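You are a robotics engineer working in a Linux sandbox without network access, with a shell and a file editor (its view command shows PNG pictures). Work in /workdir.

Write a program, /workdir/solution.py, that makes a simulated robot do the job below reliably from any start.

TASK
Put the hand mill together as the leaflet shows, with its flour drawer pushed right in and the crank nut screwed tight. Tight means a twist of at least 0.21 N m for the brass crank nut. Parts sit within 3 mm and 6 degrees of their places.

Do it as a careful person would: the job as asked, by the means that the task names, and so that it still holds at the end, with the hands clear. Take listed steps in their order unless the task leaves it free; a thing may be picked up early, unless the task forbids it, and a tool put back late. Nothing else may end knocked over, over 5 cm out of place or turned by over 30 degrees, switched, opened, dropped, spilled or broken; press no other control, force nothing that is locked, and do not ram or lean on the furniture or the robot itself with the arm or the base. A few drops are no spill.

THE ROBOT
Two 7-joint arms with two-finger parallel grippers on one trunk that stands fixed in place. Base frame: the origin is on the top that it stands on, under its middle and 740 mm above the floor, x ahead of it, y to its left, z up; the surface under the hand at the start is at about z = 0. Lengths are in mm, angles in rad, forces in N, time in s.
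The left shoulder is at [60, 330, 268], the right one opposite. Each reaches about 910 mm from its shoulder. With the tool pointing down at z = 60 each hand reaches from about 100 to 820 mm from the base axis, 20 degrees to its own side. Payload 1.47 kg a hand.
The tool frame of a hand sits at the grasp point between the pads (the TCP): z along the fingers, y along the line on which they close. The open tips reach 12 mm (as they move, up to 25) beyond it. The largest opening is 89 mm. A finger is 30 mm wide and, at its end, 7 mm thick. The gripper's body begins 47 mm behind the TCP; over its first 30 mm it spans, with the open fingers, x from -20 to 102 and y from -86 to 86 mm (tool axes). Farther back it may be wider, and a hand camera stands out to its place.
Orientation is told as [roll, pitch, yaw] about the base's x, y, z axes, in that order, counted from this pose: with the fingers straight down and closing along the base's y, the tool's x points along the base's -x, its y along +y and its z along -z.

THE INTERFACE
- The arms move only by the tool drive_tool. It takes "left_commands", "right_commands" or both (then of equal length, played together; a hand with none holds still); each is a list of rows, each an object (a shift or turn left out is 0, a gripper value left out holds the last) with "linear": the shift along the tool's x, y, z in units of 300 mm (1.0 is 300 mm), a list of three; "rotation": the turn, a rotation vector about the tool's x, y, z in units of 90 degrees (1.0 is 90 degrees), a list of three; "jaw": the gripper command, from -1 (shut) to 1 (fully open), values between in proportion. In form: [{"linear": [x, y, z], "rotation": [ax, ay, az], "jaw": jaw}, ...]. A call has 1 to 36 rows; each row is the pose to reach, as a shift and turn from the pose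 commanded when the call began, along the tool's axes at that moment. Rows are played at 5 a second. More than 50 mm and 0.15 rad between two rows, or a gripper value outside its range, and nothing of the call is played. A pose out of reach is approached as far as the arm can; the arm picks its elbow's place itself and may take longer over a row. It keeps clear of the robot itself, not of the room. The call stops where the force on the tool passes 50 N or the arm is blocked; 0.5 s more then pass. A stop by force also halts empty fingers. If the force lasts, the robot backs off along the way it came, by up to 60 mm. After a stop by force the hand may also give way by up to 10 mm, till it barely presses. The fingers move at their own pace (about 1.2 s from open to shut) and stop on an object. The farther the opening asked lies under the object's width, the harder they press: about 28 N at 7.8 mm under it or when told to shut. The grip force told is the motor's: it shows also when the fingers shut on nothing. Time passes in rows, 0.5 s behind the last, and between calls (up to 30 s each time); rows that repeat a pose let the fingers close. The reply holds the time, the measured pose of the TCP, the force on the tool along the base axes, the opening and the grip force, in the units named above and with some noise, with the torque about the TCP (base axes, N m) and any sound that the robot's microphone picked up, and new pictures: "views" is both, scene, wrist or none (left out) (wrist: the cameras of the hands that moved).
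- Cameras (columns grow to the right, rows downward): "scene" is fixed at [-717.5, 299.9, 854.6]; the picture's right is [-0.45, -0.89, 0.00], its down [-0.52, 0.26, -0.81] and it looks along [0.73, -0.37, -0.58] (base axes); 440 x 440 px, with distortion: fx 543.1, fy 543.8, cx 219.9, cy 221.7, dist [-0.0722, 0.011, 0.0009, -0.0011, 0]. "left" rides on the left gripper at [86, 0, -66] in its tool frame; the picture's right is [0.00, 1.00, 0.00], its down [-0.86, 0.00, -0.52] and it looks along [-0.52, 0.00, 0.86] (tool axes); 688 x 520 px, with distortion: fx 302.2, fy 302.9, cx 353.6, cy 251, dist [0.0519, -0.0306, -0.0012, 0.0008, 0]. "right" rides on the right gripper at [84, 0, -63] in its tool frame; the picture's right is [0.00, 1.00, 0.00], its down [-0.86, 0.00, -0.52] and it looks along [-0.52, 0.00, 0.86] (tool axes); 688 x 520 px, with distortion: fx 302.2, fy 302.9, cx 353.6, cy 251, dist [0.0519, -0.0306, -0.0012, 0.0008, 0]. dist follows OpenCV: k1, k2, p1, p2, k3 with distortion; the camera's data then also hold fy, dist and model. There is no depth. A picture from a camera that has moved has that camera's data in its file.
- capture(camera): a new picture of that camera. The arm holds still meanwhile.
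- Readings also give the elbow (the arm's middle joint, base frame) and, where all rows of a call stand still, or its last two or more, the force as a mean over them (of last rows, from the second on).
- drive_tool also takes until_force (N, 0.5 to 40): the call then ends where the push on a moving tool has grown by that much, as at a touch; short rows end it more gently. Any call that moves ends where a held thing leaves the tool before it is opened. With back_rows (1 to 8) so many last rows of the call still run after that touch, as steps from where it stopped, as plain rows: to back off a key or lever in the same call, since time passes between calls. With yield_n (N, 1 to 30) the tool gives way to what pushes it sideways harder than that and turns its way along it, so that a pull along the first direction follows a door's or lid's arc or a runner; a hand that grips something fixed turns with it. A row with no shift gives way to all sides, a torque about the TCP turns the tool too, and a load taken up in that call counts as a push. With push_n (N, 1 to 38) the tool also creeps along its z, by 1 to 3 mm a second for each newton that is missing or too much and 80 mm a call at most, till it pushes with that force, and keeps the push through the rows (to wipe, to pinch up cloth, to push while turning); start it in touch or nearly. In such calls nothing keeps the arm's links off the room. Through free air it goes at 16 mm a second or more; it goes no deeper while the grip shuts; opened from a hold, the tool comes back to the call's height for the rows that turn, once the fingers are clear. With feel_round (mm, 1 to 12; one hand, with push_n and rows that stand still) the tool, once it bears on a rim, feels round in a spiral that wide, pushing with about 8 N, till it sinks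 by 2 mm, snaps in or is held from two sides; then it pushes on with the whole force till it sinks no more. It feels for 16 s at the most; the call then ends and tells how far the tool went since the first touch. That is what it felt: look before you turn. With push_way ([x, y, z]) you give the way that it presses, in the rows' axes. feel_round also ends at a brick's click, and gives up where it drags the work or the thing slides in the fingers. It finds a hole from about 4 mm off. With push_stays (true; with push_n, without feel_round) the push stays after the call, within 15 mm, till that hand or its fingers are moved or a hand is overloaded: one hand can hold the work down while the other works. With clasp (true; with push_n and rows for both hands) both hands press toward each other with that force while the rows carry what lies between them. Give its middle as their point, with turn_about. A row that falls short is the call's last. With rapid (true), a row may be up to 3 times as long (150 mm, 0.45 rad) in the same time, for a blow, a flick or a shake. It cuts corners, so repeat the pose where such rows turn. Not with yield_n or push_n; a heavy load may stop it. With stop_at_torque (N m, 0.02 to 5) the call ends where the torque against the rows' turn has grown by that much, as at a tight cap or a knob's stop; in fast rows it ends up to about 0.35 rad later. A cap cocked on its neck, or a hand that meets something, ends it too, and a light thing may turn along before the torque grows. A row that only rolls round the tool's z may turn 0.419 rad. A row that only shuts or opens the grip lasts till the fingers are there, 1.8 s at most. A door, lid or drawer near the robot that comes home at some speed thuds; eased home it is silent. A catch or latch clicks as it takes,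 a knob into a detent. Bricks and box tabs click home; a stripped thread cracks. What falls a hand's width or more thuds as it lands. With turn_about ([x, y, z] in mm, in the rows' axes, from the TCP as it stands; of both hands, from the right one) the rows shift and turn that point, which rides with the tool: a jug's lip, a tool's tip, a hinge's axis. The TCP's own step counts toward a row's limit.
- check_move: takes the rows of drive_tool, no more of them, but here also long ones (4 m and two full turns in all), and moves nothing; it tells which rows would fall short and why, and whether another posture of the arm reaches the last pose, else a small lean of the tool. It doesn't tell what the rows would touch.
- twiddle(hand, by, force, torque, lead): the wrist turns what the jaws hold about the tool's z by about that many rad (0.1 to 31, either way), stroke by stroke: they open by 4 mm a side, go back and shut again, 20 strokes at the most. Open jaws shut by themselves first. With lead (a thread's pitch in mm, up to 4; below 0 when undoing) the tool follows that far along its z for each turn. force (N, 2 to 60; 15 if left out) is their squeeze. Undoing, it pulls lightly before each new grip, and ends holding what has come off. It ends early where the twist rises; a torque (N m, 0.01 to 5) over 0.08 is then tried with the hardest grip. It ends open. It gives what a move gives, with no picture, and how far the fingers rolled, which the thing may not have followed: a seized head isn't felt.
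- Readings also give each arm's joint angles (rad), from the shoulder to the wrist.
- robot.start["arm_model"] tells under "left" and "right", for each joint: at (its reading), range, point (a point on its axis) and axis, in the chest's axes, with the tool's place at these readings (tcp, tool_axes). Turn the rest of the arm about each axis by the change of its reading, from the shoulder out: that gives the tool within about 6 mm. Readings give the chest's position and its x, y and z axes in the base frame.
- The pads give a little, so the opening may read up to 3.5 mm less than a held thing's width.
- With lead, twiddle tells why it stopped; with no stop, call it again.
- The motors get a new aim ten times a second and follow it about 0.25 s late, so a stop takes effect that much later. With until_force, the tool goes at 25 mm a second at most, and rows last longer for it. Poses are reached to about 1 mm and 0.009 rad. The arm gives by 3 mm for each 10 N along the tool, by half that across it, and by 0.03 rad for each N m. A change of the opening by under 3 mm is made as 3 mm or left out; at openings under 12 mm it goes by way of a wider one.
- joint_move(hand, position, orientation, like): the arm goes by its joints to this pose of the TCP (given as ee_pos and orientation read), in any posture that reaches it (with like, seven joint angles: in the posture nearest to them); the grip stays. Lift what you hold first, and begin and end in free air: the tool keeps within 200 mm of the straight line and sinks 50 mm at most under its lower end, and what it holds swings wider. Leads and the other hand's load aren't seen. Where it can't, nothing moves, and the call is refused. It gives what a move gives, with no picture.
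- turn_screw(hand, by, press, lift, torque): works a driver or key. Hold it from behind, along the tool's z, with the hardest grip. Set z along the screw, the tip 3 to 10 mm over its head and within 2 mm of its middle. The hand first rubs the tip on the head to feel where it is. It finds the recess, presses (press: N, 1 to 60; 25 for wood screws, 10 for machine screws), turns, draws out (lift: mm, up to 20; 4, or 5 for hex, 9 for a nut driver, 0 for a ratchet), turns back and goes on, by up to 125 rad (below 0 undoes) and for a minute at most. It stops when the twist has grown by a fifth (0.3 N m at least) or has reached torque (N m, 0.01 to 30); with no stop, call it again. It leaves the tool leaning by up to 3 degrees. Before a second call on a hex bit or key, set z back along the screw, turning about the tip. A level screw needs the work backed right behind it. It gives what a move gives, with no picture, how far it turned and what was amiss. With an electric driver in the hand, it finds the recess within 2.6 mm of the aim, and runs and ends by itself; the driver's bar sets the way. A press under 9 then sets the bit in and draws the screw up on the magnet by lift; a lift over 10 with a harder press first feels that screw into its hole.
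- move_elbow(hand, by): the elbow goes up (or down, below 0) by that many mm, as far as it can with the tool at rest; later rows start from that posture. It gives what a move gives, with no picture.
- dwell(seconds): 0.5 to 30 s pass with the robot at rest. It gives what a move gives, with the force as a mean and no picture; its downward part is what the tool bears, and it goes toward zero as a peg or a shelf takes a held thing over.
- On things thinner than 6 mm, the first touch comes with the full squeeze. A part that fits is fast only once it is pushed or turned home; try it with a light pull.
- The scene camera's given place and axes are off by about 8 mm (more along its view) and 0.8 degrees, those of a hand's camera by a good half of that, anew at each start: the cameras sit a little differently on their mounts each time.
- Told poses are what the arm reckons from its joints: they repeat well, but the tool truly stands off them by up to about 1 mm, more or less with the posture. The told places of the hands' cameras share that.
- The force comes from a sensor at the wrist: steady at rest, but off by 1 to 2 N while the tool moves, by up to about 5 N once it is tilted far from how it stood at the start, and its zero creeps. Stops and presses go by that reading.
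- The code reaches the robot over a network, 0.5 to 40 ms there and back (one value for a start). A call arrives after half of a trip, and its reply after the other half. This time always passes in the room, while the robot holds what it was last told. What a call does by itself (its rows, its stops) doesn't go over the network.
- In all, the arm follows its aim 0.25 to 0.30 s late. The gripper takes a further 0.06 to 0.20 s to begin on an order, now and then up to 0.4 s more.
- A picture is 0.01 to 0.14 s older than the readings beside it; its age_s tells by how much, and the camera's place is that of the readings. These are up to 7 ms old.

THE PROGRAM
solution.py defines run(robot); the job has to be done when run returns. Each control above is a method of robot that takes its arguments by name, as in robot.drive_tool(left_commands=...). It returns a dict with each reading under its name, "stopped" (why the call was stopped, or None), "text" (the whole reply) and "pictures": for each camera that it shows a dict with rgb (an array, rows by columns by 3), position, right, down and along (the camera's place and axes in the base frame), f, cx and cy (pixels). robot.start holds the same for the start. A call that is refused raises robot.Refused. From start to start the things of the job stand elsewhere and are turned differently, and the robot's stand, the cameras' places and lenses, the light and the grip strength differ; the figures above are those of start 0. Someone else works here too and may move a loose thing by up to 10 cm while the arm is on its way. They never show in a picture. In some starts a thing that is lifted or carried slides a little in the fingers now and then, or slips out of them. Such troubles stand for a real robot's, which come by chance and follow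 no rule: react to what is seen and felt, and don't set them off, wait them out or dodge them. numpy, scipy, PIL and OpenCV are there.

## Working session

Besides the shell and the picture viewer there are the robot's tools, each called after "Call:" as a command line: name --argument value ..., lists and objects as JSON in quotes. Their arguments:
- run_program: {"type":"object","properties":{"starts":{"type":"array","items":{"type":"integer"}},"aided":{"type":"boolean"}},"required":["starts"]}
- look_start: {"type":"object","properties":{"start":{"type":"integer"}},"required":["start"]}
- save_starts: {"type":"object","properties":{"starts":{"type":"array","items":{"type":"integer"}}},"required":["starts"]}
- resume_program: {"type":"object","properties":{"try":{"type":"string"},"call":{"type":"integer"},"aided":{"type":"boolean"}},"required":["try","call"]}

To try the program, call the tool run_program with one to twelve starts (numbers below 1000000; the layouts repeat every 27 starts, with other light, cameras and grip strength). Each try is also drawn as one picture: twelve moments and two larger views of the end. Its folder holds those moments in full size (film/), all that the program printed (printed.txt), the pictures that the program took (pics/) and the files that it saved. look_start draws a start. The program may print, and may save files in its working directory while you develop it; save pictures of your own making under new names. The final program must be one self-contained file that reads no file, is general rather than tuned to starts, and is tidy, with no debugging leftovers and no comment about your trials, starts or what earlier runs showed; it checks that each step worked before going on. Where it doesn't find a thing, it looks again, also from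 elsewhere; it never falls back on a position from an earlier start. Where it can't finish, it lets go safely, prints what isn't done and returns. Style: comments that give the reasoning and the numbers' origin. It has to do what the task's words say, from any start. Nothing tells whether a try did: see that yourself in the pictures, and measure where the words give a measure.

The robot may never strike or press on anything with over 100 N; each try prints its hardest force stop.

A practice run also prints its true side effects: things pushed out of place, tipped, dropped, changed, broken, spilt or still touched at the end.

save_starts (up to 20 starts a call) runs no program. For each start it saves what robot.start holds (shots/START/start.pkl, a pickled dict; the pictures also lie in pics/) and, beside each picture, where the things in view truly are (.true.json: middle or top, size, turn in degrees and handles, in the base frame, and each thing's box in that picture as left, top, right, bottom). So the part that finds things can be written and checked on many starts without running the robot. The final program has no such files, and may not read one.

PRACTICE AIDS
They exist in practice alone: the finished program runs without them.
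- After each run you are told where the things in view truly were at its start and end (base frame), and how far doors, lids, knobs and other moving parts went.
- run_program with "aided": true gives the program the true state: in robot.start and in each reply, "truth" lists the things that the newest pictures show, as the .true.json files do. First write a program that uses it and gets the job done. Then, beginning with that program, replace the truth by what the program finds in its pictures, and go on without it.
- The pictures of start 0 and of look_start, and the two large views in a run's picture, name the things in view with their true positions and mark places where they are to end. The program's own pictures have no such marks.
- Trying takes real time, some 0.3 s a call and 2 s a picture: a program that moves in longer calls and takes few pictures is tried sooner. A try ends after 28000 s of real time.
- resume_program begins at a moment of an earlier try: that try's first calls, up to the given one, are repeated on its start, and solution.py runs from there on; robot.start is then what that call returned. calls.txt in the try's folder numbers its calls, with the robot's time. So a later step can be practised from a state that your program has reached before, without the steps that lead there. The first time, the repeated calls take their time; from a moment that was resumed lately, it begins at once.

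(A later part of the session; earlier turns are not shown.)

```bash
cd /workdir; sed -n 1,340p dev/src/60_job.py
```

```text
# ---------------------------------------------------------------------------------------------
# The job
# ---------------------------------------------------------------------------------------------
TOUCH = 5.0  # N: well over the sensor's error in motion, well under the 14 N at which parts slide
CREEP = 1.2  # mm a row; a stop then comes 1.5 mm late, which is 5 N more
SEATED = 3.0  # a part that catches on a rim stays 7 mm high at least
PITCH = 1.25  # of the nut's thread
NUT_DOWN = 239.5  # the height of its foot on the crank's hub
# Between the pads a part may slide and nod, but hardly move across them or turn otherwise.
IN_FINGERS = [2.5, 0.3, 5.0, 0.004, 0.06, 0.015]
PERCHED = [3, 3, 3, 0.05, 0.05, 0.05]  # for a part that rests on the mill, but is not home


class Step:
    """A part that is lowered onto the mill's axis."""

    def __init__(self, name, grips, host, seat, entry, seats=TURNS, square=-np.inf):
        """host: the part that centres it. seat: its foot's height when home; entry: the height at
        which it may first touch. seats: how many turns of it fit. square: how deep a square goes
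        into its socket."""
        self.name, self.grips, self.host = name, grips, host
        self.seat, self.entry, self.turns, self.square = seat, entry, equal_turns(seats), square

    def way(self, host):
        """The part's poses in the base's axes, from where it hovers to where it is let go."""
        return [host @ upright(z=z) for z in (max(self.entry + 18, self.seat + 45), self.seat)]

    def is_on(self, pose):
        """Whether the part, at this pose in the base's axes, is on its seat. The crank rocks on its
        square by 5 degrees till the nut is down; the nut is on anywhere along its thread."""
        low = NUT_DOWN if self.name == "nut" else self.seat
        return (np.hypot(*pose[:2, 3]) < 6 and low - 4.5 < pose[2, 3] < self.seat + 4.5
                and pose[2, 2] > np.cos(0.15))


class DrawerStep(Step):
    HOME = upright(0, -70.2, 15)

    def way(self, host):
        """It is set on the apron, 3 mm short of the slot, and taken in as far as the fingers allow."""
        return [upright(0, -143, 65), upright(0, -143, self.seat), upright(0, -120, self.seat)]

    def is_on(self, pose):
        return is_near(pose, upright(0, np.clip(pose[1, 3], -134, -70), self.seat), 4.5, 0.1)


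STEPS = [
    DrawerStep("drawer", [Grip(56, 70, 8, 0.4, (0, y), SIDES) for y in (19, 29)], "base", 15, 15, 1),
    Step("bed stone", [Grip(58, 74, 10, 0.4)], "base", 62, 98, 4, 22),
    Step("runner stone", [Grip(58, 74, 3, 0.6)], "base", 86, 98),
    Step("casing", [Grip(84, OPEN, 32, 0.4)], "base", 62, 126),
    Step("cover", [Grip(54, 70, 16, 0.2)], "casing", 121, 128),
    Step("hopper", [Grip(22.4, 32, 38, 0.4)], "cover", 134, 148),
    Step("shaft", [Grip(14.2, 34, 100, 0.6)], "runner stone", 110, 194, 4, 16),
    Step("crank", [Grip(25, 40, 1.5, 0.2, turns=ENDS)], "shaft", 228, 254, 4, 11),
    Step("nut", [Grip(29.5, 44, 3, 0.0)], "shaft", 247, 254)]
ON_NUT = STEPS[-1].grips[0]

# Further grips, good enough for moving a part on the table.
SPARE_GRIPS = {
    "drawer": [Grip(4, 26, 10, 0.4, (x, 36), SIDES) for x in (26, -26)] + [Grip(4, 26, 10, 0.4, (0, 68), ENDS)],
    "cover": [Grip(84, OPEN, 2, 0.6)],
    "crank": [Grip(22, 40, 16, 0.6, (70, 0)), Grip(35, 50, 1.5, 0.6, (-55, 0), ENDS)],
    "nut": [Grip(29.5, 44, 2, 0.6)]}


def turning(posture):
    """The postures of an arm whose hand turns all round."""
    postures = np.tile(posture, (13, 1))
    postures[:, 6] = np.linspace(-3, 3, 13)
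    return postures


def turns_on_table(thing):
    return equal_turns(1 if thing.symmetry == 1 else TURNS)


class Job:
    def __init__(self, robot):
        self.room = Room(robot)
        self.planner = Planner(self.room)
        self.things = self.room.things
        self.mill = self.things["base"]  # it takes in each part that is home
        self.shaft = self.things["shaft"]
        self.fitted = {"base": np.eye(4)}  # the poses of those parts' tops, in the base's axes
        self.over_nut = None  # the posture from which the nut is worked

    # --- Planning ----------------------------------------------------------------------------

    def way_in(self, step):
        """The host tells where the mill's axis lies for a part, and how its square is turned."""
        top = self.fitted[step.host]
        return [self.mill.pose @ pose for pose in step.way(upright(*top[:2, 3], 0, yaw_of(top)))]

    def plan(self, step):
        thing = self.things[step.name]
        suits = self.can_screw if step.name == "nut" else None
        return self.planner.carry(thing, (thing.rest or step).grips, self.way_in(step), step.turns, suits)

    def plan_move(self, step, spot):
        thing = self.things[step.name]
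        grips = thing.rest.grips if thing.rest else step.grips + SPARE_GRIPS.get(step.name, [])
        return self.planner.carry(thing, grips, way_down(spot), turns_on_table(thing))

    def plan_if(self, step, poses):
        """The plan there would be if things stood at these poses, or (None) nowhere."""
        before = {thing: thing.pose for thing in poses}
        for thing, pose in poses.items():
            thing.pose = pose
        plan = self.plan(step)
        for thing, pose in before.items():
            thing.pose = pose
        return plan

    def prepare(self, step, now):
        """Where the step has no easy plan now: (part, plan, spot) for moving one part on the table
        so that it gets one, or None. That part is a neighbour in the way, or the step's own."""
        thing = self.things[step.name]
        limit = now.cost - 1.5 if now else np.inf
        ends = [thing.pose[:3, 3], self.way_in(step)[1][:3, 3]]
        near = [each for each in STEPS[STEPS.index(step) + 1:] if each.name != "shaft"
                and cdist([self.things[each.name].pose[:3, 3]], ends).min() < 170]
        gone = {self.things[each.name]: None for each in near}

        def helps(poses):
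            plan = self.plan_if(step, poses)
            return plan and plan.cost < limit

        if near and helps(gone):
            # Those that may stay are put back one by one; one of the rest is moved.
            for each in near:
                other = self.things[each.name]
                if helps({key: None for key in gone if key is not other}):
                    del gone[other]
                    continue
                for spot in self.planner.free_spots(other, ends):
                    plan = self.plan_move(each, spot)
                    if plan:
                        return other, plan, spot
        for spot in self.planner.free_spots(thing, ends[1:] * (step.name == "drawer")) * (step.name != "shaft"):
            plan = helps({thing: spot}) and self.plan_move(step, spot)
            if plan:
                return thing, plan, spot
        return None

    def can_screw(self, arm, posture):
        options = arm.postures(raised(arm.tool_at(posture), -50))
        clearance = self.planner.clearance(arm, 40, skip=["nut", "crank"])
        return len(options) and clearance.of_postures(turning(options[cdist([posture], options).argmin()])).min() > 0

    # --- Taking and putting down -------------------------------------------------------------

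    def measure_held(self, arm, view):
        """Parts slide in the fingers, so the pose in the hand is measured before it matters."""
        thing = arm.load
        pads = inverse(thing.in_hand) @ upright(z=finger_reach(arm.hold.width) - 6)
        slides = np.array([pose_of(-slide * thing.in_hand[:3, 2] * [1, 0, 1]) for slide in np.arange(-5, 20, 0.5)])
        if thing is self.shaft:
            # It shows only its top, which tells nothing about a nod.
            self.room.measure([view], thing, [slides], [0.5, 0.3, 5, 0.003, 0.003, 0.003], pads)
        elif not self.room.measure([view], thing, [slides], IN_FINGERS, pads):
            shifts = product(range(-12, 13, 2), range(-6, 21, 2), np.arange(-0.4, 0.41, 0.08))
            wide = np.array([pose_of((x, 0, z), rot_y(nod)) for x, z, nod in shifts])
            self.room.measure([view], thing, [wide], IN_FINGERS, pads, SURE)

    def measure_standing(self, views, thing):
        """Measures a thing where it is taken to be, or tells that it is not there."""
        searches = searches_for(thing, 8)
        if not self.room.measure(views, thing, searches, STANDING if thing.on_table else PERCHED):
            raise Trouble(f"the {thing.name} is not where it was", thing)

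    def is_in_holder(self, thing):
        return thing is self.shaft and is_near(thing.pose, self.things["holder"].pose @ IN_HOLDER, 5, np.inf)

    def measure_loose(self, view, thing):
        if self.is_in_holder(thing):
            # The shaft is a poor mark for the camera, but its holder is a good one.
            holder = self.things["holder"]
            own = inverse(holder.pose) @ thing.pose
            self.measure_standing([view], holder)
            holder.settle()
            thing.pose = holder.pose @ own
            if not self.room.measure([view], thing, [moves(3, 3, step=1)], [2, 2, 0.3, 1e-4, 1e-4, 1e-4]):
                raise Trouble("the shaft is not in its holder", thing)
            thing.pose = holder.pose @ own
        else:
            self.measure_standing([view], thing)
            if thing.on_table:
                thing.settle()

    def pick(self, thing, plan):
        """Tells whether the part was taken; it is left if it stands otherwise than was planned for."""
        arm, grip, planned = plan.arm, plan.grip, thing.pose
        arm.hold = grip
        self.planner.failed.append(planned @ plan.grasp)
        self.room.make_way_for(arm)
        arm.grip(grip.opening)
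        arm.travel(plan.posture)
        self.measure_loose(arm.look(), thing)
        if not is_near(thing.pose, planned, 8, 0.15):
            self.planner.failed.pop()
            return False
        above, tool = pick_way(thing, plan.grasp)
        arm.go(above)
        if not arm.straight(tool, 4, until_force=TOUCH):
            raise Trouble(f"the fingers met something on their way down to the {thing.name}", thing)
        arm.grip(0)
        if abs(arm.opening - grip.width) > 3.5:
            arm.grip(grip.opening)
            raise Trouble(f"the fingers did not close on the {thing.name}", thing)
        # Closing centres the part between the pads.
        off = (inverse(arm.tool) @ tool)[:3, 3] * [1, 0, 1]
        thing.in_hand, thing.rest, arm.load = pose_of(off) @ inverse(plan.grasp), None, thing
        arm.go(above, 8)
        self.measure_held(arm, arm.look())
        return True

    def bring(self, arm, way, turns):
        """Takes the held part to the beginning of a way; tells how it is turned for that."""
        thing, options = arm.load, []
        for turned in turns:
            plan = self.planner.to_place(arm, thing, arm.hold, inverse(thing.in_hand), [pose @ turned for pose in way])
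            if plan:
                options.append((plan[0] + 0.5 * joint_distance(arm.q, plan[1]), plan[1], turned))
        for _, posture, turned in sorted(options, key=first):
            if (thing.name != "nut" or way[0][2, 3] < 100 or self.can_screw(arm, posture)) and arm.try_travel(posture):
                return turned
        return None

    def let_go(self, arm, rise):
        arm.unload()
        arm.grip(arm.hold.release)
        arm.go(raised(arm.aim, rise), 12)

    def put_down(self, arm, spots):
        """Stands the held part on the first of the spots that it can be brought to."""
        thing = arm.load
        for spot in spots:
            turned = self.bring(arm, way_down(spot), turns_on_table(thing))
            if turned is None:
                continue
            self.measure_held(arm, arm.look())
            tool = spot @ turned @ inverse(thing.in_hand)
            arm.go(raised(tool, 45))
            if arm.straight(raised(tool, 10), 4, until_force=TOUCH):
                arm.straight(raised(tool, -6), CREEP, until_force=TOUCH)
                self.let_go(arm, 45)
                thing.settle()
                return
            arm.go(raised(tool, 45), 8)
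        raise Trouble(f"there is no place to put the {thing.name} down")

    # --- Fitting -----------------------------------------------------------------------------

    def take_in(self, thing):
        self.fitted[thing.name] = inverse(self.mill.pose) @ thing.pose @ upright(z=thing.height)
        self.mill.take_in(self.things.pop(thing.name))

    def measure_mill(self, view):
        self.measure_standing([view], self.mill)

    def measure_stud(self, view):
        """The shaft stands loose in its bush, so its threaded top is measured for itself."""
        shaft = self.shaft
        shaft.pose = self.mill.pose @ self.fitted["shaft"] @ upright(z=-shaft.height)
        if not self.room.measure([view], shaft, [moves(4, 4, step=1)], [3, 3, 0.3, 1e-4, 1e-4, 1e-4]):
            return False
        self.fitted["shaft"] = inverse(self.mill.pose) @ shaft.pose @ upright(z=shaft.height)
        return True

    def bring_to_mill(self, arm, step):
        turned = self.bring(arm, self.way_in(step), step.turns)
        if turned is None:
            raise Trouble(f"there is no free way for the {step.name}")
        return turned

    def take_aim(self, arm, step, turned):
        """Measures the part and its place in one picture; gives the tool's way from there."""
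        above = arm.aim
        for aside in (25, -25, 35) if step.name == "crank" else (0, 20, -20):
            # The crank's own bar hides the shaft from a camera straight over it.
            if aside:
                arm.go(above @ upright(y=aside))
            view = arm.look()
            self.measure_held(arm, view)
            self.measure_mill(view)
            if step.host != "shaft" or self.measure_stud(view):
                break
        return [pose @ turned @ inverse(arm.load.in_hand) for pose in self.way_in(step)]

    def lower(self, arm, step):
        """Lowers the part till it touches; tells by how much it then stays over its seat."""
        def short():
            return (arm.tool @ arm.load.in_hand)[2, 3] - self.mill.pose[2, 3] - step.seat

        arm.straight(raised(arm.aim, -short() - 4), CREEP, until_force=TOUCH)
        self.measure_held(arm, arm.look())
        print(step.name, "short", round(short(), 1), arm.force)
        return short()

    def coax(self, arm, step, short):
        """Helps on a part that has stopped short of its seat."""
        push = {"push_way": (arm.aim[:3, :3].T @ [0, 0, -1]).tolist()}
        if short > step.entry - step.seat - 2:
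            # It stands on the rim.
            arm.play([arm.aim] * 4, push_n=9, feel_round=4, **push)
        elif abs(short - step.square) < 3:
            # Its square is turned off the socket.
            axis = upright(*(arm.aim @ arm.load.in_hand)[:3, 3])
            angles = 0.12 * np.sin(np.linspace(0, 2 * np.pi, 17)[1:])
            arm.play([axis @ upright(yaw=angle) @ inverse(axis) @ arm.aim for angle in angles], push_n=5, **push)
        else:
            # It rubs on one side of a close fit.
            arm.play([arm.aim] * 10, push_n=8, yield_n=2, **push)

    def lower_home(self, arm, step):
        """Brings the held part to its seat; where it catches, lifts it and takes aim anew."""
        turned = self.bring_to_mill(arm, step)
        for attempt in range(4):
            above, home = self.take_aim(arm, step, turned)
            arm.go(raised(home, step.entry - step.seat + 4), 8)
            # On the rim, a second look comes before feeling round.
            last, short = np.inf if attempt else step.entry - step.seat, self.lower(arm, step)
            while SEATED < short < last - 2:
                self.coax(arm, step, short)
                last, short = short, self.lower(arm, step)
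            if short <= SEATED:
                return
            arm.go(raised(arm.aim, above[2, 3] - arm.aim[2, 3]), 6)
        raise Trouble(f"the {step.name} does not go in")

    def fit_part(self, arm, step):
        thing = arm.load
        self.lower_home(arm, step)
        if step.name == "nut":
            arm.unload()
            self.spin_nut(arm, step.seat - NUT_DOWN)
            return
```

```bash
cd /workdir; sed -n 341,700p dev/src/60_job.py; cat dev/hook_log.py
```

```text
        self.let_go(arm, step.way(np.eye(4))[0][2, 3] - step.seat)
        view = arm.look()
        self.measure_mill(view)
        thing.pose = upright(*thing.pose[:2, 3], self.mill.pose[2, 3] + step.seat, yaw_of(thing.pose))
        rocks = 0.06 if step.name == "crank" else 1e-3
        deviations = [2, 2, 0.3 if thing is self.shaft else 3, rocks, rocks, 0.1]
        if not self.room.measure([view], thing, [moves(3, 3, step=1)], deviations):
            raise Trouble(f"the {step.name} is not seen on its seat", thing)
        print(step.name, "sits", six_of(inverse(self.mill.pose) @ thing.pose))

    def fit_drawer(self, arm, step):
        above, on_apron, inside = self.take_aim(arm, step, self.bring_to_mill(arm, step))
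        arm.go(above)
        arm.go(raised(on_apron, 6), 8)
        arm.straight(raised(on_apron, -3), 0.8, until_force=3)
        height = arm.tool[2, 3] + 0.7 - on_apron[2, 3]
        print("apron", height)
        arm.go(raised(on_apron, height))
        if not arm.straight(raised(inside, height), CREEP, until_force=TOUCH):
            arm.go(raised(on_apron, height), 4)
            raise Trouble("the drawer caught on its slot")
        self.let_go(arm, 60)

    def go_to_push(self, drawer):
        """Tells the arm and its way: the fingers' edges push on the drawer's front, beside its knob."""
        start = (inverse(self.mill.pose) @ drawer.pose)[1, 3]
        options = []
        for arm, lean, turn in product(self.room.arms, (0, 0.2, -0.2, 0.4, -0.4), SIDES):
            tool = Grip(36, 36, 16, lean).tool(turn, lean)
            # The front is 8 mm thick and 39 mm high.
            edges = carried(tool, grid_points(np.array([-1, 1]) * FINGER_HALF_WIDTH, np.zeros(1), 0).reshape(-1, 3))
            edges = edges + (finger_reach(36) - np.arange(40))[:, None, None] * tool[:3, 2]
            ahead = edges[edges[..., 2] < 38, 1].max() + 8
            way = [self.mill.pose @ upright(0, y - ahead, z) @ tool
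                   for y, z in ((start - 6, 70), (start - 6, 15), (DrawerStep.HOME[1, 3] - 3, 15))]
            plan = self.planner.clearance(arm, 36, skip=["drawer"]).best_posture(way)
            if plan:
                options.append((plan[0] + 3 * abs(lean) + 0.5 * joint_distance(arm.q, plan[1]), arm, plan[1], way))
        for _, arm, posture, way in sorted(options, key=first):
            self.room.make_way_for(arm)
            arm.grip(36)
            if arm.try_travel(posture):
                return arm, way
        raise Trouble("no hand can push the drawer")

    def push_drawer(self, drawer):
        arm, way = self.go_to_push(drawer)
        before = self.mill.pose
        self.measure_mill(arm.look())
        way = [self.mill.pose @ inverse(before) @ pose for pose in way]
        arm.go(way[0])
        if not arm.straight(way[1], 4, until_force=TOUCH):
            raise Trouble("the fingers met something in front of the drawer", drawer)
        inward = self.mill.pose[:3, 1]
        arm.straight(pose_of(10 * inward) @ way[2], CREEP, until_force=TOUCH)
        beyond = (arm.tool - way[2])[:3, 3] @ inward - 3
        print("pushed", beyond)
        arm.go(pose_of(-6 * inward) @ arm.aim)
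        arm.go(raised(arm.aim, 55))
        view = arm.look()
        self.measure_mill(view)
        home = self.mill.pose @ DrawerStep.HOME
        drawer.pose = home @ upright(y=min(beyond, 0))
        seen = self.room.measure([view], drawer, deviations=[1, 3, 1, 0.005, 0.005, 0.01])
        print("drawer sits", six_of(inverse(self.mill.pose) @ drawer.pose))
        if not (-2 < beyond < 4 or (seen and apart(drawer.pose, home) < 1.5)):
            raise Trouble("the drawer is not right in", None if seen else drawer)
        drawer.pose = home

    # --- The nut -----------------------------------------------------------------------------

    def look_at_nut(self, arm, wrist):
        """Measures nut and crank from above, with the last joint at this angle. Tells how far
        the nut stands over its seat."""
        nut, crank = self.things["nut"], self.things["crank"]
        for other_angle in (0, 1.5, -1.5):
            arm.travel(np.r_[self.over_nut[:6], np.clip(wrist + other_angle, -2.9, 2.9)])
            view = arm.look()
            self.measure_mill(view)
            # The crank may have turned along to anywhere, so it hides nothing as yet.
            crank.pose, yaw = None, yaw_of(crank.pose)
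            found = self.room.measure([view], nut, [moves(z=9, step=0.5)], [3, 3, 3, 0.01, 0.01, 1e-3])
            crank.pose = upright(*nut.pose[:2, 3], self.mill.pose[2, 3] + 228, yaw)
            if found and self.find_crank_turn(view):
                if other_angle:
                    arm.travel(np.r_[self.over_nut[:6], wrist])
                return nut.pose[2, 3] - self.mill.pose[2, 3] - NUT_DOWN
        raise Trouble("the nut and the crank cannot be made out", nut)

    def find_crank_turn(self, view):
        crank = self.things["crank"]
        before, options = crank.pose, []
        for turned in equal_turns(12):
            crank.pose = before @ turned
            sighting, poses = self.room.sighting(view, crank), crank.pose @ moves(yaw=0.27, turn=0.0175)
            if len(sighting.edges):
                options += zip(sighting.strength(poses) / len(sighting.edges) ** 0.5, poses)
        crank.pose = max(options, key=first, default=(0, before))[1]
        return self.room.measure([view], crank, deviations=[1, 1, 1, 0.04, 0.04, 0.1])

    def on_nut(self, arm):
        """Lowers the open fingers round the nut."""
        x, y, z = self.things["nut"].pose[:3, 3]
        tool = upright(x, y, z, yaw_of(arm.aim @ DOWN)) @ ON_NUT.tool(0, 0)
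        arm.go(raised(tool, 22), 10)
        if not arm.straight(tool, 3, until_force=TOUCH):
            raise Trouble("the fingers met something beside the nut")

    def off_nut(self, arm):
        arm.grip(ON_NUT.opening)
        arm.go(raised(arm.aim, 45), 12)

    def spin_nut(self, arm, to_go):
        """Once the nut is down, it only takes the crank round with it, which does no harm."""
        angle = 2 * np.pi * (to_go / PITCH + 0.7)
        for _ in range(4):
            reply = arm.call("twiddle", arm.aim, hand=arm.name, by=min(angle, 31), torque=0.15, lead=PITCH)
            arm.aim = arm.tool
            angle -= reply["fingers rolled"]
            if reply["stopped"] or angle < 1:
                break
        self.things["nut"].pose = upright(*arm.tool[:2, 3], self.mill.pose[2, 3] + NUT_DOWN)
        self.off_nut(arm)

    def turn_nut(self, arm, by, per_row, torque):
        """One clockwise stroke; tells whether the twist rose to the torque."""
        self.on_nut(arm)
        arm.grip(0)
        if abs(arm.opening - ON_NUT.width) > 3.5:
            raise Trouble("the fingers did not close on the nut")
        angles = np.linspace(0, by, int(by / per_row) + 2)[1:]
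        reply = arm.play([arm.aim @ upright(yaw=angle) for angle in angles], stop_at_torque=torque)
        self.off_nut(arm)
        return "torque" in (reply["stopped"] or "")

    def run_nut_down(self, arm):
        for _ in range(4):
            to_go = self.look_at_nut(arm, 0)
            print("to go", to_go)
            if to_go < 1.5:
                return
            self.on_nut(arm)
            self.spin_nut(arm, to_go)
        raise Trouble("the nut does not run down its thread")

    def turn_crank_to(self, arm, yaw, within):
        """By the nut, and clockwise only, which cannot loosen it."""
        for _ in range(6):
            by = (yaw_of(self.things["crank"].pose) - yaw + within) % (2 * np.pi) - within
            print("crank to turn", by)
            if by < within:
                return
            by = min(by - 0.01, 3.3)
            self.look_at_nut(arm, -by / 2)
            self.turn_nut(arm, by, 0.12, 0.2)
            self.look_at_nut(arm, by / 2)
        raise Trouble("the crank does not turn")

    def tighten(self, arm, stop):
        """Crank, shaft and runner turn at 0.07 N m, so the other hand has to stop the crank."""
        helper = self.room.other(arm)
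        _, posture, way, bearing = stop
        self.turn_crank_to(arm, bearing + 0.75, 0.2)
        helper.grip(0)
        helper.travel(posture)
        try:
            helper.go(way[1], 8)
            for torque in (0.3, 0.3, 0.3, 0.24, 0.24):
                # The stop pushes the crank sideways; the pads take that best when they face that way.
                facing = arm.q[6] + yaw_of(arm.tool @ DOWN) - bearing - 0.4
                self.look_at_nut(arm, wrap(facing + 0.5, np.pi) - 0.5)
                if self.turn_nut(arm, 1.2, 0.035, torque):
                    return
            raise Trouble("the nut is down, but could not be tightened")
        finally:
            helper.go(way[0], 12)
            helper.travel(helper.home)
            self.room.last_arm = arm

    def plan_screwing(self):
        """(arm, its posture over the nut, the other hand's plan for stopping the crank)"""
        axis, options = upright(*self.things["crank"].pose[:3, 3]), []
        for arm in self.room.arms:
            x, y, _ = axis[:3, 3] - arm.shoulder
            tool = axis @ upright(z=57, yaw=np.arctan2(y, x) + np.pi) @ ON_NUT.tool(0, 0)
            postures = arm.postures(tool)
            cost = arm.strain(postures) + [0.5 * joint_distance(np.r_[arm.q[:6], q[6]], q) for q in postures]
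            for k in np.argsort(cost)[:60:4]:
                stop = self.can_screw(arm, postures[k]) and self.planner.crank_stop(self.room.other(arm), axis, turning(postures[k]))
                if stop:
                    options.append((cost[k] + stop[0], arm, postures[k], stop))
                    break
        if not options:
            raise Trouble("the hands cannot both get at the crank")
        return min(options, key=first)[1:]

    def finish_nut(self):
        arm, self.over_nut, stop = self.plan_screwing()
        self.room.make_way_for(arm)
        arm.hold = ON_NUT
        arm.grip(ON_NUT.opening)
        self.run_nut_down(arm)
        self.tighten(arm, stop)
        self.look_at_nut(arm, arm.q[6])
        self.turn_crank_to(arm, yaw_of(self.mill.pose), 0.05)

    # --- When things go wrong ----------------------------------------------------------------

    def find_perched(self, thing, step, views):
        """Looks for a part over its seat, and straight under where it was last known to be."""
        last, options = thing.pose, [(0, None)]
        perches = [last] + [self.way_in(step)[-1]] * (thing.name == step.name)
        perches += [self.things["holder"].pose @ IN_HOLDER] * (thing is self.shaft)
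        for perch in perches:
            for z in np.arange(perch[2, 3] - 10 if perch is last else perch[2, 3], max(last[2, 3], perch[2, 3]) + 10, 10):
                thing.rest, thing.pose = None, upright(*perch[:2, 3], z, yaw_of(last))
                searches = [moves(4, 4, 6, step=2)] + [moves(yaw=0.8)] * bool(thing.symmetry)
                share = z > 5 and self.room.measure(views, thing, searches, PERCHED, least=0.6)
                options.append((share, thing.pose))
        share, pose = max(options, key=first)
        thing.pose = pose if share else last
        return share and not thing.on_table

    def recover(self, step, trouble):
        """Backs off, and finds out anew where everything near the hand is."""
        room, arm, lost = self.room, self.room.last_arm, trouble.lost
        if not arm.load and arm.hold:
            arm.grip(max(arm.opening, arm.hold.release))
        arm.rise(150)
        views = room.look_round(arm)
        near = [lost.pose[:2, 3]] if lost else []
        # What rests on the mill or in the holder goes where that goes.
        riders = [thing for thing in room.standing() if not thing.on_table]
        hosts = [self.things["holder"] if self.is_in_holder(thing) else self.mill for thing in riders]
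        places = [inverse(host.pose) @ thing.pose for thing, host in zip(riders, hosts)]
        missing = [thing for thing in room.standing(riders)
                   if thing is lost or (apart(thing.pose, arm.tool) < 400 and room.sightings(views, thing)
                                        and not room.measure(views, thing, searches_for(thing, 8)))]
        if lost in riders and not self.find_perched(lost, step, views):
            missing.append(lost)
        room.find(missing, views, near, toppled=True)
        for thing, host, place in zip(riders, hosts, places):
            if thing is not lost:
                thing.pose = host.pose @ place
        if arm.load and lost is not self.mill and arm.load is not self.shaft:
            # Another grasp may do better.
            self.put_down(arm, self.planner.free_spots(arm.load))

    def give_up(self, left, trouble):
        print(f"Not done: {', '.join(step.name for step in left)} ({trouble}).")
        for arm in self.room.arms:
            try:
                if arm.load:
                    spots = self.planner.free_spots(arm.load)
                    self.put_down(arm, [self.things["holder"].pose @ IN_HOLDER] if arm.load is self.shaft else spots)
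                arm.rise(150)
            except Trouble as further:
                print(f"Also, {further}.")

    # --- The whole ---------------------------------------------------------------------------

    def fetch(self, step):
        """Gets the step's part into a hand, or does something else that is needed for that."""
        thing = self.things[step.name]
        for arm in self.room.arms:
            if arm.load:
                self.put_down(arm, self.planner.free_spots(arm.load))
        plan = self.plan(step)
        move = (not plan or plan.cost > 2 * EASY) and self.prepare(step, plan)
        print("plan", step.name, plan and (round(plan.cost, 1), plan.arm.name, round(tilt_of(plan.grasp), 2), plan.posture), move and move[0].name)
        if move:
            moved, plan, spot = move
            if self.pick(moved, plan):
                self.put_down(plan.arm, [spot] + self.planner.free_spots(moved))
        elif plan:
            self.pick(thing, plan)
        else:
            raise Trouble(f"no hand can get at the {step.name}")

    def advance(self, step):
        """Does what comes next for a step; tells whether the step is then done."""
        thing = self.things[step.name]
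        if thing.held:
            (self.fit_drawer if step.name == "drawer" else self.fit_part)(self.room.holder_of(thing), step)
        elif not step.is_on(inverse(self.mill.pose) @ thing.pose):
            self.fetch(step)
        else:
            if step.name == "drawer":
                self.push_drawer(thing)
            elif step.name == "nut":
                self.finish_nut()
            if step.name not in ("crank", "nut"):
                self.take_in(thing)
            return True
        return False

    def persist(self, step):
        """A step takes three rounds if all goes well."""
        troubles = []
        self.planner.failed.clear()
        for _ in range(30):
            try:
                if self.advance(step):
                    return
            except Trouble as trouble:
                print("TROUBLE", step.name, trouble)
                troubles.append(str(trouble))
                if troubles.count(str(trouble)) > 4:
                    raise
                self.recover(step, trouble)
        raise Trouble(f"there was no getting on with the {step.name}")

    def run(self):
        left = list(STEPS)
        try:
            self.room.survey()
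            while left:
                self.persist(left[0])
                left.pop(0)
        except Trouble as trouble:
            self.give_up(left, trouble)
        for arm in self.room.arms:
            arm.try_travel(arm.home)


def run(robot):
    Job(robot).run()


# ======================= dev hooks (not in the final program) =======================
import pickle as _pickle, sys as _sys, time as _time, traceback as _tb
np.set_printoptions(suppress=True, precision=2, linewidth=160)
LOG = []
TRUTH = {}
class _Robot:
    def __init__(self, robot):
        self._r = robot; self.start = robot.start; self.Refused = robot.Refused; self.n = 0; self.pics = 0
        self._note(robot.start)
    def _note(self, reply):
        for t in reply.get("truth") or []: TRUTH[t["name"]] = t
    def __getattr__(self, name):
        def f(**k):
            self.n += 1
            try:
                r = getattr(self._r, name)(**k)
            except self.Refused as e:
                print(f"  [{self.n}] {name} REFUSED {e}"); raise
            self._note(r)
            self.last = r
            return r
        return f
TRACE = open("trace.txt", "w")
_call = Arm.call
def _call2(self, control, aim, **k):
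    try:
        return _call(self, control, aim, **k)
    finally:
        r = self.robot.last
        opts = {a: b for a, b in k.items() if not a.endswith("commands") and a not in ("hand", "position", "orientation", "like")}
        rows = k.get(self.name + "_commands", [])
        off = six_of(inverse(aim) @ self.tool)
        known = ("text", "truth", "pictures", "arm_model", "t", "stopped")
        extra = {a: b for a, b in r.items() if not a.startswith(("left_", "right_", "chest", "stopped ", "left joints", "right joints")) and a not in known}
        stop = (r.get("stopped") or "").replace("the force on the tool changed by as much as was asked; the commanded pose now lies on the row's line, as far along as the tool got", "touch")
        fr = _sys._getframe(1); chain = []
        while fr and len(chain) < 4 and fr.f_code.co_name != "run":
            chain.append(fr.f_code.co_name); fr = fr.f_back
        print(self.robot.n, f"t={r.get('t')}", self.name[0], "<".join(chain), len(rows), opts or "", "aim", aim[:3, 3].round(1), "off", off[:3].round(1), (off[3:] * 1000).round(), "F", self.force, "M", self.moment, "w", self.opening, stop, extra or "", file=TRACE, flush=True)
        if "push_n" in k or control == "twiddle": print("   TEXT", " | ".join(l for l in r["text"].splitlines() if not l.startswith(("left_", "right_", "chest", "truth")))[:900], file=TRACE, flush=True)
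Arm.call = _call2
_print = print
def print(*a, **k):
    if "file" in k or not QUIET or a[0] in ("cpu", "TROUBLE") or str(a[0]).startswith(("Not done", "Also")): _print(*a, **k)
    if "file" not in k: _print("#", *a, file=TRACE, flush=True)
QUIET = True
_look = Arm.look
def _look2(self):
    r = self.robot.capture(camera=self.name); pic = r["pictures"][self.name]
    self.robot.pics += 1
    fr = _sys._getframe(1)
    LOG.append(dict(call=self.robot.n, arm=self.name, where=fr.f_code.co_name, line=fr.f_lineno, pic={k: v for k, v in pic.items() if k != "rgb"}, png=cv2.imencode(".png", np.asarray(pic["rgb"], np.uint8))[1] if SAVE_PICS else None,
                    truth=r.get("truth"), all_truth=dict(TRUTH), q={a.name: a.q for a in self.room.arms}, opening={a.name: a.opening for a in self.room.arms}, tool=self.tool, camera=self.camera,
                    mount=self.mount.copy(), poses={n: t.pose for n, t in self.room.things.items()}, load=self.load and (self.load.name, self.load.in_hand)))
    return self.view_of(pic)
Arm.look = _look2
SAVE_PICS = False
_measure = Room.measure
def _measure2(self, views, thing, *a, **k):
    before = thing.pose, thing.in_hand
    share = _measure(self, views, thing, *a, **k)
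    who = _sys._getframe(1).f_code.co_name
    if who not in ("locate", "find_perched"):
        d = six_of(thing.in_hand @ inverse(before[1]) if thing.held else inverse(before[0]) @ thing.pose)
        print("  m", who, thing.name, round(float(share), 2), d[:3].round(1), d[3:].round(2))
    return share
Room.measure = _measure2
def _truth_err(thing):
    t = [t for t in TRUTH.values() if TRUE_NAMES.get(t["name"], ("",))[0] == thing.name]
    if not t or thing.pose is None: return None
    c = carried(thing.pose, -np.array(TRUE_NAMES[t[0]["name"]][1], float))
    return (c - t[0]["centre"]).round(1), "tilt", round(np.degrees(np.arccos(np.clip(thing.pose[2, 2], -1, 1)))), t[0]["tilt"]
_find = Room.find
def _find2(self, things, *a, **k):
    try: return _find(self, things, *a, **k)
    finally:
        for th in things: print("  found", th.name, None if th.pose is None else th.pose[:3, 3].round(), _truth_err(th))
Room.find = _find2
_recover = Job.recover
def _recover2(self, step, trouble):
    try: return _recover(self, step, trouble)
    finally:
        if trouble.lost: print("TROUBLE", "-> ", trouble.lost.name, None if trouble.lost.pose is None else trouble.lost.pose[:3, 3].round(), "err", _truth_err(trouble.lost), "call", self.room.robot.n)
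Job.recover = _recover2
TRUE_NAMES={'hand mill base':('base',(0,20,-49)),'flour drawer':('drawer',(0,-20,-20)),'grey bed stone':('bed stone',(0,0,-12)),'beige runner stone':('runner stone',(0,0,-20)),
 'stone casing':('casing',(0,0,-33)),'mill cover':('cover',(0,0,-13.5)),'blue hopper':('hopper',(0,0,-30)),'drive shaft':('shaft',(0,0,-72)),'mill crank':('crank',(-4.5,0,-23)),
 'brass crank nut':('nut',(0,0,-8.5)),'mill leaflet':('leaflet',(0,0,-132.5)),'shaft holder':('holder',(0,0,-20))}
def true_poses(truth):
    out={}
    for t in truth:
        if t['name'] in TRUE_NAMES:
            n,o=TRUE_NAMES[t['name']]
            p=upright(*t['centre'],np.radians(t['yaw']))@upright(*o)
            if abs(p[2,3])<1.1: p[2,3]=0
            out[n]=p
    return out
_run = run
def run(robot):
    t = _time.process_time()
    rb = _Robot(robot)
    try:
        _run(rb)
    except Exception:
        _tb.print_exc(file=TRACE); _print(_tb.format_exc().splitlines()[-1])
    finally:
        _pickle.dump(LOG, open("log.pkl", "wb"))
        print("cpu", round(_time.process_time() - t), "calls", rb.n, "pics", rb.pics)
```

```bash
cd /workdir; ls -la runs/022_start24 runs/022_start24/pics | head -50; cat runs/022_start24/trace.txt | cut -c1-220 | tail -20; cat runs/022_start24/printed.txt | tail; tail -5 runs/022_start24/calls.txt | cut -c1-300
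```

```text
runs/022_start24:
total 1040
drwxr-xr-x  4 agent agent   4096 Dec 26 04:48 .
drwxr-xr-x 48 agent agent   4096 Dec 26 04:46 ..
-rw-r--r--  1 agent agent    296 Jan  1  1970 calls.txt
drwxr-xr-x  2 agent agent   4096 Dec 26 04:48 film
-rw-r--r--  1 agent agent 913701 Jan  1  1970 film.png
drwxr-xr-x  2 agent agent   4096 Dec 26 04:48 pics
-rw-r--r--  1 agent agent      0 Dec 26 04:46 printed.txt
-rw-r--r--  1 agent agent 120956 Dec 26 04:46 solution.py
-rw-r--r--  1 agent agent   1178 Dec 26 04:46 trace.txt

runs/022_start24/pics:
total 5252
drwxr-xr-x 2 agent agent   4096 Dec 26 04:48 .
drwxr-xr-x 4 agent agent   4096 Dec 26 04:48 ..
-rw-r--r-- 1 agent agent    271 Jan  1  1970 000_left.json
-rw-r--r-- 1 agent agent 582961 Jan  1  1970 000_left.png
-rw-r--r-- 1 agent agent    273 Jan  1  1970 000_right.json
-rw-r--r-- 1 agent agent 443900 Jan  1  1970 000_right.png
-rw-r--r-- 1 agent agent    273 Jan  1  1970 000_scene.json
-rw-r--r-- 1 agent agent 310541 Jan  1  1970 000_scene.png
-rw-r--r-- 1 agent agent    274 Jan  1  1970 003_right.json
-rw-r--r-- 1 agent agent 444129 Jan  1  1970 003_right.png
-rw-r--r-- 1 agent agent    277 Jan  1  1970 006_right.json
-rw-r--r-- 1 agent agent 414750 Jan  1  1970 006_right.png
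-rw-r--r-- 1 agent agent    277 Jan  1  1970 008_right.json
-rw-r--r-- 1 agent agent 442043 Jan  1  1970 008_right.png
-rw-r--r-- 1 agent agent    276 Jan  1  1970 011_right.json
-rw-r--r-- 1 agent agent 447142 Jan  1  1970 011_right.png
-rw-r--r-- 1 agent agent    274 Jan  1  1970 012_left.json
-rw-r--r-- 1 agent agent 556311 Jan  1  1970 012_left.png
-rw-r--r-- 1 agent agent    273 Jan  1  1970 014_left.json
-rw-r--r-- 1 agent agent 535118 Jan  1  1970 014_left.png
-rw-r--r-- 1 agent agent    276 Jan  1  1970 017_left.json
-rw-r--r-- 1 agent agent 568998 Jan  1  1970 017_left.png
-rw-r--r-- 1 agent agent    273 Jan  1  1970 019_left.json
-rw-r--r-- 1 agent agent 559151 Jan  1  1970 019_left.png
1 t=2.0 l leg<<genexpr><try_travel<go_to_lookout 0  aim [340. 240. 335.] off [0.1 0.  0.2] [ 2. -0. -3.] F [-0.1  0.1  0.3] M [-0.02 -0.01  0.  ] w 88.8  
2 t=3.5 r leg<<genexpr><try_travel<go_to_lookout 0  aim [ 300. -240.  335.] off [ 0.4 -0.1  0.5] [-0. -0.  5.] F [0.  0.  0.1] M [0.01 0.   0.01] w 88.8  
4 t=6.0 r leg<look_round<survey 0  aim [ 299.7 -239.8  334.2] off [-0.  -0.  -0.1] [-2. -2.  6.] F [ 0.  -0.2  0.2] M [ 0.04 -0.01  0.  ] w 88.8  
6 t=8.6 r leg<look_round<survey 0  aim [ 299.7 -239.9  334.2] off [0.3 0.2 0.2] [-2. -1.  1.] F [ 0.  -0.1  0. ] M [ 0.01 -0.01  0.01] w 88.8  
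8 t=11.2 r leg<look_round<survey 0  aim [ 300.  -240.6  334. ] off [-0.1  0.1  0.3] [-1. -3.  3.] F [-0.2  0.   0. ] M [ 0.   -0.03  0.  ] w 88.8  
11 t=13.7 l leg<look_round<survey 0  aim [339.7 239.3 334. ] off [ 0.4 -0.1  0.1] [3. 1. 2.] F [0.2 0.1 0. ] M [-0.02  0.04  0.  ] w 88.8  
13 t=16.3 l leg<look_round<survey 0  aim [340.  238.5 333.8] off [ 0.1 -0.2  0.3] [-0. -1. -0.] F [ 0.2  0.  -0.1] M [0.   0.03 0.  ] w 88.8  
15 t=18.8 l leg<look_round<survey 0  aim [340.  238.3 333.1] off [ 0.2 -0.  -0.2] [-3. -1. -0.] F [ 0.3  0.1 -0.1] M [-0.01  0.04  0.  ] w 88.8  
12 13.8 s capture
13 16.3 s joint_move
14 16.3 s capture
15 18.8 s joint_move
16 18.8 s capture
```

```bash
cd /workdir; grep -n "TROUBLE" runs/022_start17/trace.txt | head -3; grep -n -B8 -A3 "held up" runs/022_start17/trace.txt | head -40 | cut -c1-400
```

```text
66:# TROUBLE drawer the right hand was held up on its way
87:# TROUBLE drawer the right hand was held up on its way
114:# TROUBLE drawer the right hand was held up on its way
58-52 t=109.7 r leg<<genexpr><try_travel<go_to_push 0  aim [ 176.3 -336.9  113.3] off [-0.3  0.4  0.6] [-1. -1.  2.] F [-0.1  0.4 -0.1] M [-0.05 -0.02  0.02] w 36.0  
59-#   m measure_standing base 0.88 [ 0.2 -0.4  0.5] [ 0. -0. -0.]
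60-54 t=110.5 r play<straight<go<push_drawer 1  aim [ 176.1 -337.3  113.7] off [-0.3  0.3 -0.1] [-1. -1.  2.] F [ 0.   0.1 -0.1] M [-0.02  0.    0.  ] w 36.0  
61-55 t=111.6 r play<straight<push_drawer<advance 14 {'until_force': 5.0} aim [ 176.1 -337.3   58.7] off [ 19.9   0.1 -45.3] [-1. -1.  2.] F [0.  0.1 0.1] M [-0.01  0.    0.  ] w 36.0  {'right hand out of reach, approached as far as the arm can': "row 3 (row 3: the arm would meet the robot's body; short by 6.0 mm and 0.0 rad)"}
62-56 t=119.4 r play<straight<push_drawer<advance 36 {'until_force': 5.0} aim [ 207.2 -307.9   58.7] off [ 19.4   0.2 -45.4] [-1. -1.  2.] F [-0.2 -0.1 -0.1] M [ 0.01 -0.02  0.  ] w 36.0  
63-57 t=123.3 r play<straight<push_drawer<advance 17 {'until_force': 5.0} aim [ 221.9 -294.    58.7] off [ 18.7  -0.  -45. ] [-1. -1.  2.] F [-0.2  0.2  0. ] M [-0.03 -0.03  0.  ] w 36.0  
64-# pushed 7.334275262240496
65-58 t=124.0 r play<straight<go<push_drawer 1  aim [ 217.5 -298.1   58.7] off [ 18.6  -0.2 -45.1] [ 1. -1.  2.] F [-0.1  0.   0.1] M [ 0.01 -0.02  0.  ] w 36.0  
66:# TROUBLE drawer the right hand was held up on its way
67-59 t=125.4 r play<grip<recover<_recover2 1  aim [ 217.9 -298.   107.5] off [-0.   0.   0.1] [0. 0. 0.] F [0.1 0.1 0.1] M [ 0.    0.01 -0.01] w 64.8  
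68-60 t=128.9 r play<straight<rise<recover 13 {'until_force': 15} aim [ 217.9 -298.   182.5] off [ 0.4 -0.  -0.5] [-2. -2.  0.] F [ 0.   0.  -0.1] M [ 0.    0.   -0.01] w 64.8  
69-61 t=131.9 r leg<look_round<recover<_recover2 0  aim [ 217.5 -298.3  183. ] off [-0.2 -0.1 -0.5] [-3.  1. -2.] F [-0.1  0.  -0.1] M [-0.01 -0.02  0.01] w 64.8  
--
79-70 t=145.1 r leg<<genexpr><try_travel<go_to_push 0  aim [ 176.  -336.6  114.6] off [0.  0.5 0. ] [ 0. -2. -2.] F [ 0.1  0.1 -0.1] M [-0.01  0.02  0.  ] w 36.0  
80-#   m measure_standing base 0.94 [ 0.3 -1.   0.6] [ 0.   -0.    0.01]
81-72 t=145.9 r play<straight<go<push_drawer 1  aim [ 175.9 -338.   115.1] off [-0.6 -0.   0.1] [-3. -2.  1.] F [ 0.   0.2 -0.1] M [-0.04  0.    0.01] w 36.0  
82-73 t=147.0 r play<straight<push_drawer<advance 14 {'until_force': 5.0} aim [ 175.8 -338.2   60.1] off [ 18.7  -0.3 -43.9] [-3. -2.  1.] F [-0.2  0.1  0.1] M [-0.01 -0.03  0.01] w 36.0  {'right hand out of reach, approached as far as the arm can': "row 3 (row 3: the arm would meet the robot's body; short by 5.0 mm and 0.0 rad)"}
83-74 t=154.7 r play<straight<push_drawer<advance 36 {'until_force': 5.0} aim [ 206.6 -308.8   60. ] off [ 18.3  -0.5 -43.8] [-4.  0.  3.] F [-0.4 -0.1 -0.1] M [ 0.01 -0.05  0.01] w 36.0  
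84-75 t=158.7 r play<straight<push_drawer<advance 17 {'until_force': 5.0} aim [ 221.1 -294.9   59.9] off [ 18.8  -0.  -43.8] [-3.  0.  1.] F [-0.3  0.1 -0.2] M [-0.02 -0.03  0.01] w 36.0  
85-# pushed 6.740408591552958
86-76 t=159.4 r play<straight<go<push_drawer 1  aim [ 216.8 -299.1   60. ] off [ 18.5   0.1 -43.7] [-3. -1.  1.] F [-0.2  0.2  0.2] M [-0.01 -0.03  0.  ] w 36.0  
87:# TROUBLE drawer the right hand was held up on its way
88-77 t=160.7 r play<grip<recover<_recover2 1  aim [ 216.7 -298.9  107.4] off [0. 0. 0.] [0. 0. 0.] F [-0.1  0.1  0.1] M [ 0.   -0.02  0.  ] w 64.8  
89-78 t=164.2 r play<straight<rise<recover 13 {'until_force': 15} aim [ 216.7 -298.9  182.4] off [-0.4 -0.2 -0.4] [0. 0. 0.] F [-0.1  0.1 -0.3] M [-0.02  0.01 -0.01] w 64.8  
90-79 t=167.1 r leg<look_round<recover<_recover2 0  aim [ 217.4 -298.6  182.6] off [ 0.1  0.1 -0.3] [-3.  1. -2.] F [-0.1  0.2 -0.1] M [-0.03  0.    0.  ] w 64.8  
--
106-94 t=186.5 r leg<<genexpr><try_travel<go_to_push 0  aim [ 177.  -336.1  114.5] off [-0.3  0.2 -0.4] [3. 6. 1.] F [-0.2  0.   0.1] M [-0.01 -0.05  0.  ] w 36.0  
107-#   m measure_standing base 0.76 [-0.5  0.2  0.4] [ 0. -0.  0.]
108-96 t=187.3 r play<straight<go<push_drawer 1  aim [ 177.  -335.8  114.9] off [-0.3  0.1  0.4] [-2.  1.  2.] F [-0.1  0.   0. ] M [ 0.   -0.01  0.  ] w 36.0  
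109-97 t=188.4 r play<straight<push_drawer<advance 14 {'until_force': 5.0} aim [ 176.8 -335.9   59.9] off [ 18.4   0.2 -43.4] [-2.  1.  2.] F [-0.1 -0.1  0. ] M [ 0.02 -0.02  0.  ] w 36.0  {'right hand out of reach, approached as far as the arm can': "row 3 (row 3: the arm would meet the robot's body; short by 4.0 mm and 0.0 rad)"}
110-98 t=196.2 r play<straight<push_drawer<advance 36 {'until_force': 5.0} aim [ 207.7 -306.5   59.7] off [ 18.3   0.4 -42.9] [-2.  1.  2.] F [-0.2  0.1 -0.2] M [-0.01 -0.03  0.01] w 36.0  
111-99 t=199.9 r play<straight<push_drawer<advance 16 {'until_force': 5.0} aim [ 221.4 -293.5   59.6] off [ 18.6  -0.  -43.3] [-2.  1.  2.] F [ 0.  -0.1  0.1] M [ 0.01 -0.02 -0.02] w 36.0  
112-# pushed 6.74144147452532
113-100 t=200.6 r play<straight<go<push_drawer 1  aim [ 217.  -297.6   59.6] off [ 18.    0.5 -43.6] [-2.  1.  2.] F [-0.1  0.   0. ] M [ 0.01 -0.02  0.  ] w 36.0  
114:# TROUBLE drawer the right hand was held up on its way
115-101 t=201.9 r play<grip<recover<_recover2 1  aim [ 217.2 -296.9  106.8] off [-0.  -0.   0.1] [0. 0. 0.] F [-0.1  0.   0. ] M [ 0.01 -0.02  0.  ] w 64.8  
116-102 t=205.5 r play<straight<rise<recover 13 {'until_force': 15} aim [ 217.2 -296.9  181.8] off [ 0.8  0.1 -0.4] [-0. -2. -0.] F [-0.2  0.2 -0.1] M [-0.02 -0.03  0.  ] w 64.8  
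117-103 t=206.3 r leg<look_round<recover<_recover2 0  aim [ 216.9 -297.1  182.5] off [0.2 0.1 0.3] [ 0.  4. -3.] F [-0.1 -0.1 -0.1] M [ 0.01 -0.01  0.  ] w 64.8  
--
128-113 t=223.1 r leg<<genexpr><try_travel<go_to_push 0  aim [ 176.8 -335.6  114.7] off [0.  0.3 0.1] [-1. -1. -1.] F [-0.4  0.1  0.1] M [ 0.01 -0.05  0.01] w 36.0  
```

```bash
cd /workdir; grep -n -B12 -A12 "base is not where" runs/022_start23/trace.txt | head -60 | cut -c1-200
```

```text
306-# nut short 0.7 [ 0.3 -0.3  0. ]
307-255 t=481.6 r spin_nut<fit_part<advance<persist 0 {'by': 31, 'torque': 0.15, 'lead': 1.25} aim [ 349.8 -135.3  275.3] off [-2.7  0.4  4.3] [   -6.   -14. -2444.] F [-0.2 -0.1 -0.3] M [ 0.04 -0.01 
308-   TEXT t: 481.6 | fingers rolled: 19.548 | strokes: 7
309-256 t=543.2 r spin_nut<fit_part<advance<persist 0 {'by': 22.549341558103233, 'torque': 0.15, 'lead': 1.25} aim [ 348.7 -137.8  271. ] off [0.2 0.7 2.6] [-13.   0.  20.] F [-0.1 -0.1 -0.4] M [ 0.04
310-   TEXT t: 543.2 | fingers rolled: 15.708 | strokes: 6
311-257 t=581.0 r spin_nut<fit_part<advance<persist 0 {'by': 6.841341558103233, 'torque': 0.15, 'lead': 1.25} aim [ 348.3 -137.2  268.4] off [ 0.3 -1.   0.3] [   -5.    -7. -2580.] F [ 0.  -0.3 -0.3] 
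312-   TEXT t: 581.0 | fingers rolled: 6.842 | strokes: 4
313-258 t=581.8 r play<grip<off_nut<spin_nut 1  aim [ 348.3 -138.2  268.1] off [0. 0. 0.] [0. 0. 0.] F [-0.2 -0.3 -0.3] M [ 0.07  0.   -0.01] w 44.4  
314-259 t=583.2 r play<straight<go<off_nut 4  aim [ 348.3 -138.2  313.1] off [ 0.3 -0.2  0.3] [0. 0. 0.] F [-0.1 -0.3 -0.4] M [ 0.06  0.02 -0.02] w 44.4  
315-260 t=584.3 r play<grip<finish_nut<advance 1  aim [ 348.3 -138.2  313.1] off [ 0.1 -0.2  0.4] [0. 0. 0.] F [ 0.  -0.4 -0.3] M [ 0.07  0.03 -0.02] w 44.4  
316-261 t=585.9 r leg<<genexpr><try_travel<travel 0  aim [ 349.3 -137.6  312.8] off [-0.4  0.1  0. ] [-0.  0. -2.] F [ 0.  -0.2 -0.3] M [ 0.06  0.01 -0.01] w 44.4  
317-#   m measure_standing base 0.0 [0. 0. 0.] [0. 0. 0.]
318:# TROUBLE nut the base is not where it was
319-263 t=586.9 r play<grip<recover<_recover2 1  aim [ 349.3 -137.6  312.8] off [-0.5  0.2  0. ] [-0.  0.  0.] F [ 0.  -0.3 -0.3] M [ 0.07  0.01 -0.01] w 44.4  
320-264 t=588.6 r play<straight<rise<recover 6 {'until_force': 15} aim [ 349.3 -137.6  342.8] off [-0.5 -0.   0. ] [-0.  0.  0.] F [-0.1 -0.4 -0.5] M [ 0.08  0.   -0.02] w 44.4  
321-265 t=592.1 r leg<look_round<recover<_recover2 0  aim [ 348.9 -137.4  343.6] off [ 0.   0.1 -0.2] [ 0.  0. -1.] F [ 0.1 -0.3 -0.3] M [ 0.07  0.02 -0.01] w 44.4  
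322-267 t=594.7 r leg<look_round<recover<_recover2 0  aim [ 348.7 -137.6  344.1] off [-0.3 -0.1 -0.4] [ 1. -3. -4.] F [-0.1  0.1 -0.3] M [ 0.01  0.01 -0.01] w 44.4  
323-269 t=597.2 r leg<look_round<recover<_recover2 0  aim [ 348.3 -137.7  344. ] off [-0.1  0.2 -0.2] [0. 1. 1.] F [-0.1 -0.3 -0.3] M [ 0.07  0.   -0.01] w 44.4  
324-271 t=599.8 r leg<look_round<recover<_recover2 0  aim [ 348.5 -138.   344. ] off [ 0.1 -0.1 -0.3] [ 1.  1. -6.] F [-0.2 -0.3 -0.2] M [ 0.07 -0.01 -0.01] w 44.4  
325-#   found base [ 349. -138.    0.] (array([-0.4,  1. ,  0. ]), 'tilt', 0, 0)
326-# TROUBLE ->  base [ 349. -138.    0.] err (array([-0.4,  1. ,  0. ]), 'tilt', 0, 0) call 272
327-273 t=609.4 r play<grip<finish_nut<advance 1  aim [ 348.5 -138.   344. ] off [ 0.1 -0.1 -0.3] [ 1.  1. -4.] F [-0.1 -0.2 -0.1] M [ 0.06  0.   -0.01] w 44.4  
328-274 t=612.8 r leg<<genexpr><try_travel<travel 0  aim [ 347.2 -137.2  313. ] off [-0.   0.1 -0.5] [ 4. -0. -5.] F [ 0.1 -0.1 -0.3] M [ 0.04  0.03 -0.01] w 44.4  
329-#   m measure_standing base 0.64 [-2.3  0.5  0.8] [-0.    0.    0.01]
330-#   m look_at_nut nut 0.89 [ 2.1 -0.2  0.1] [ 0.  0. -0.]
```

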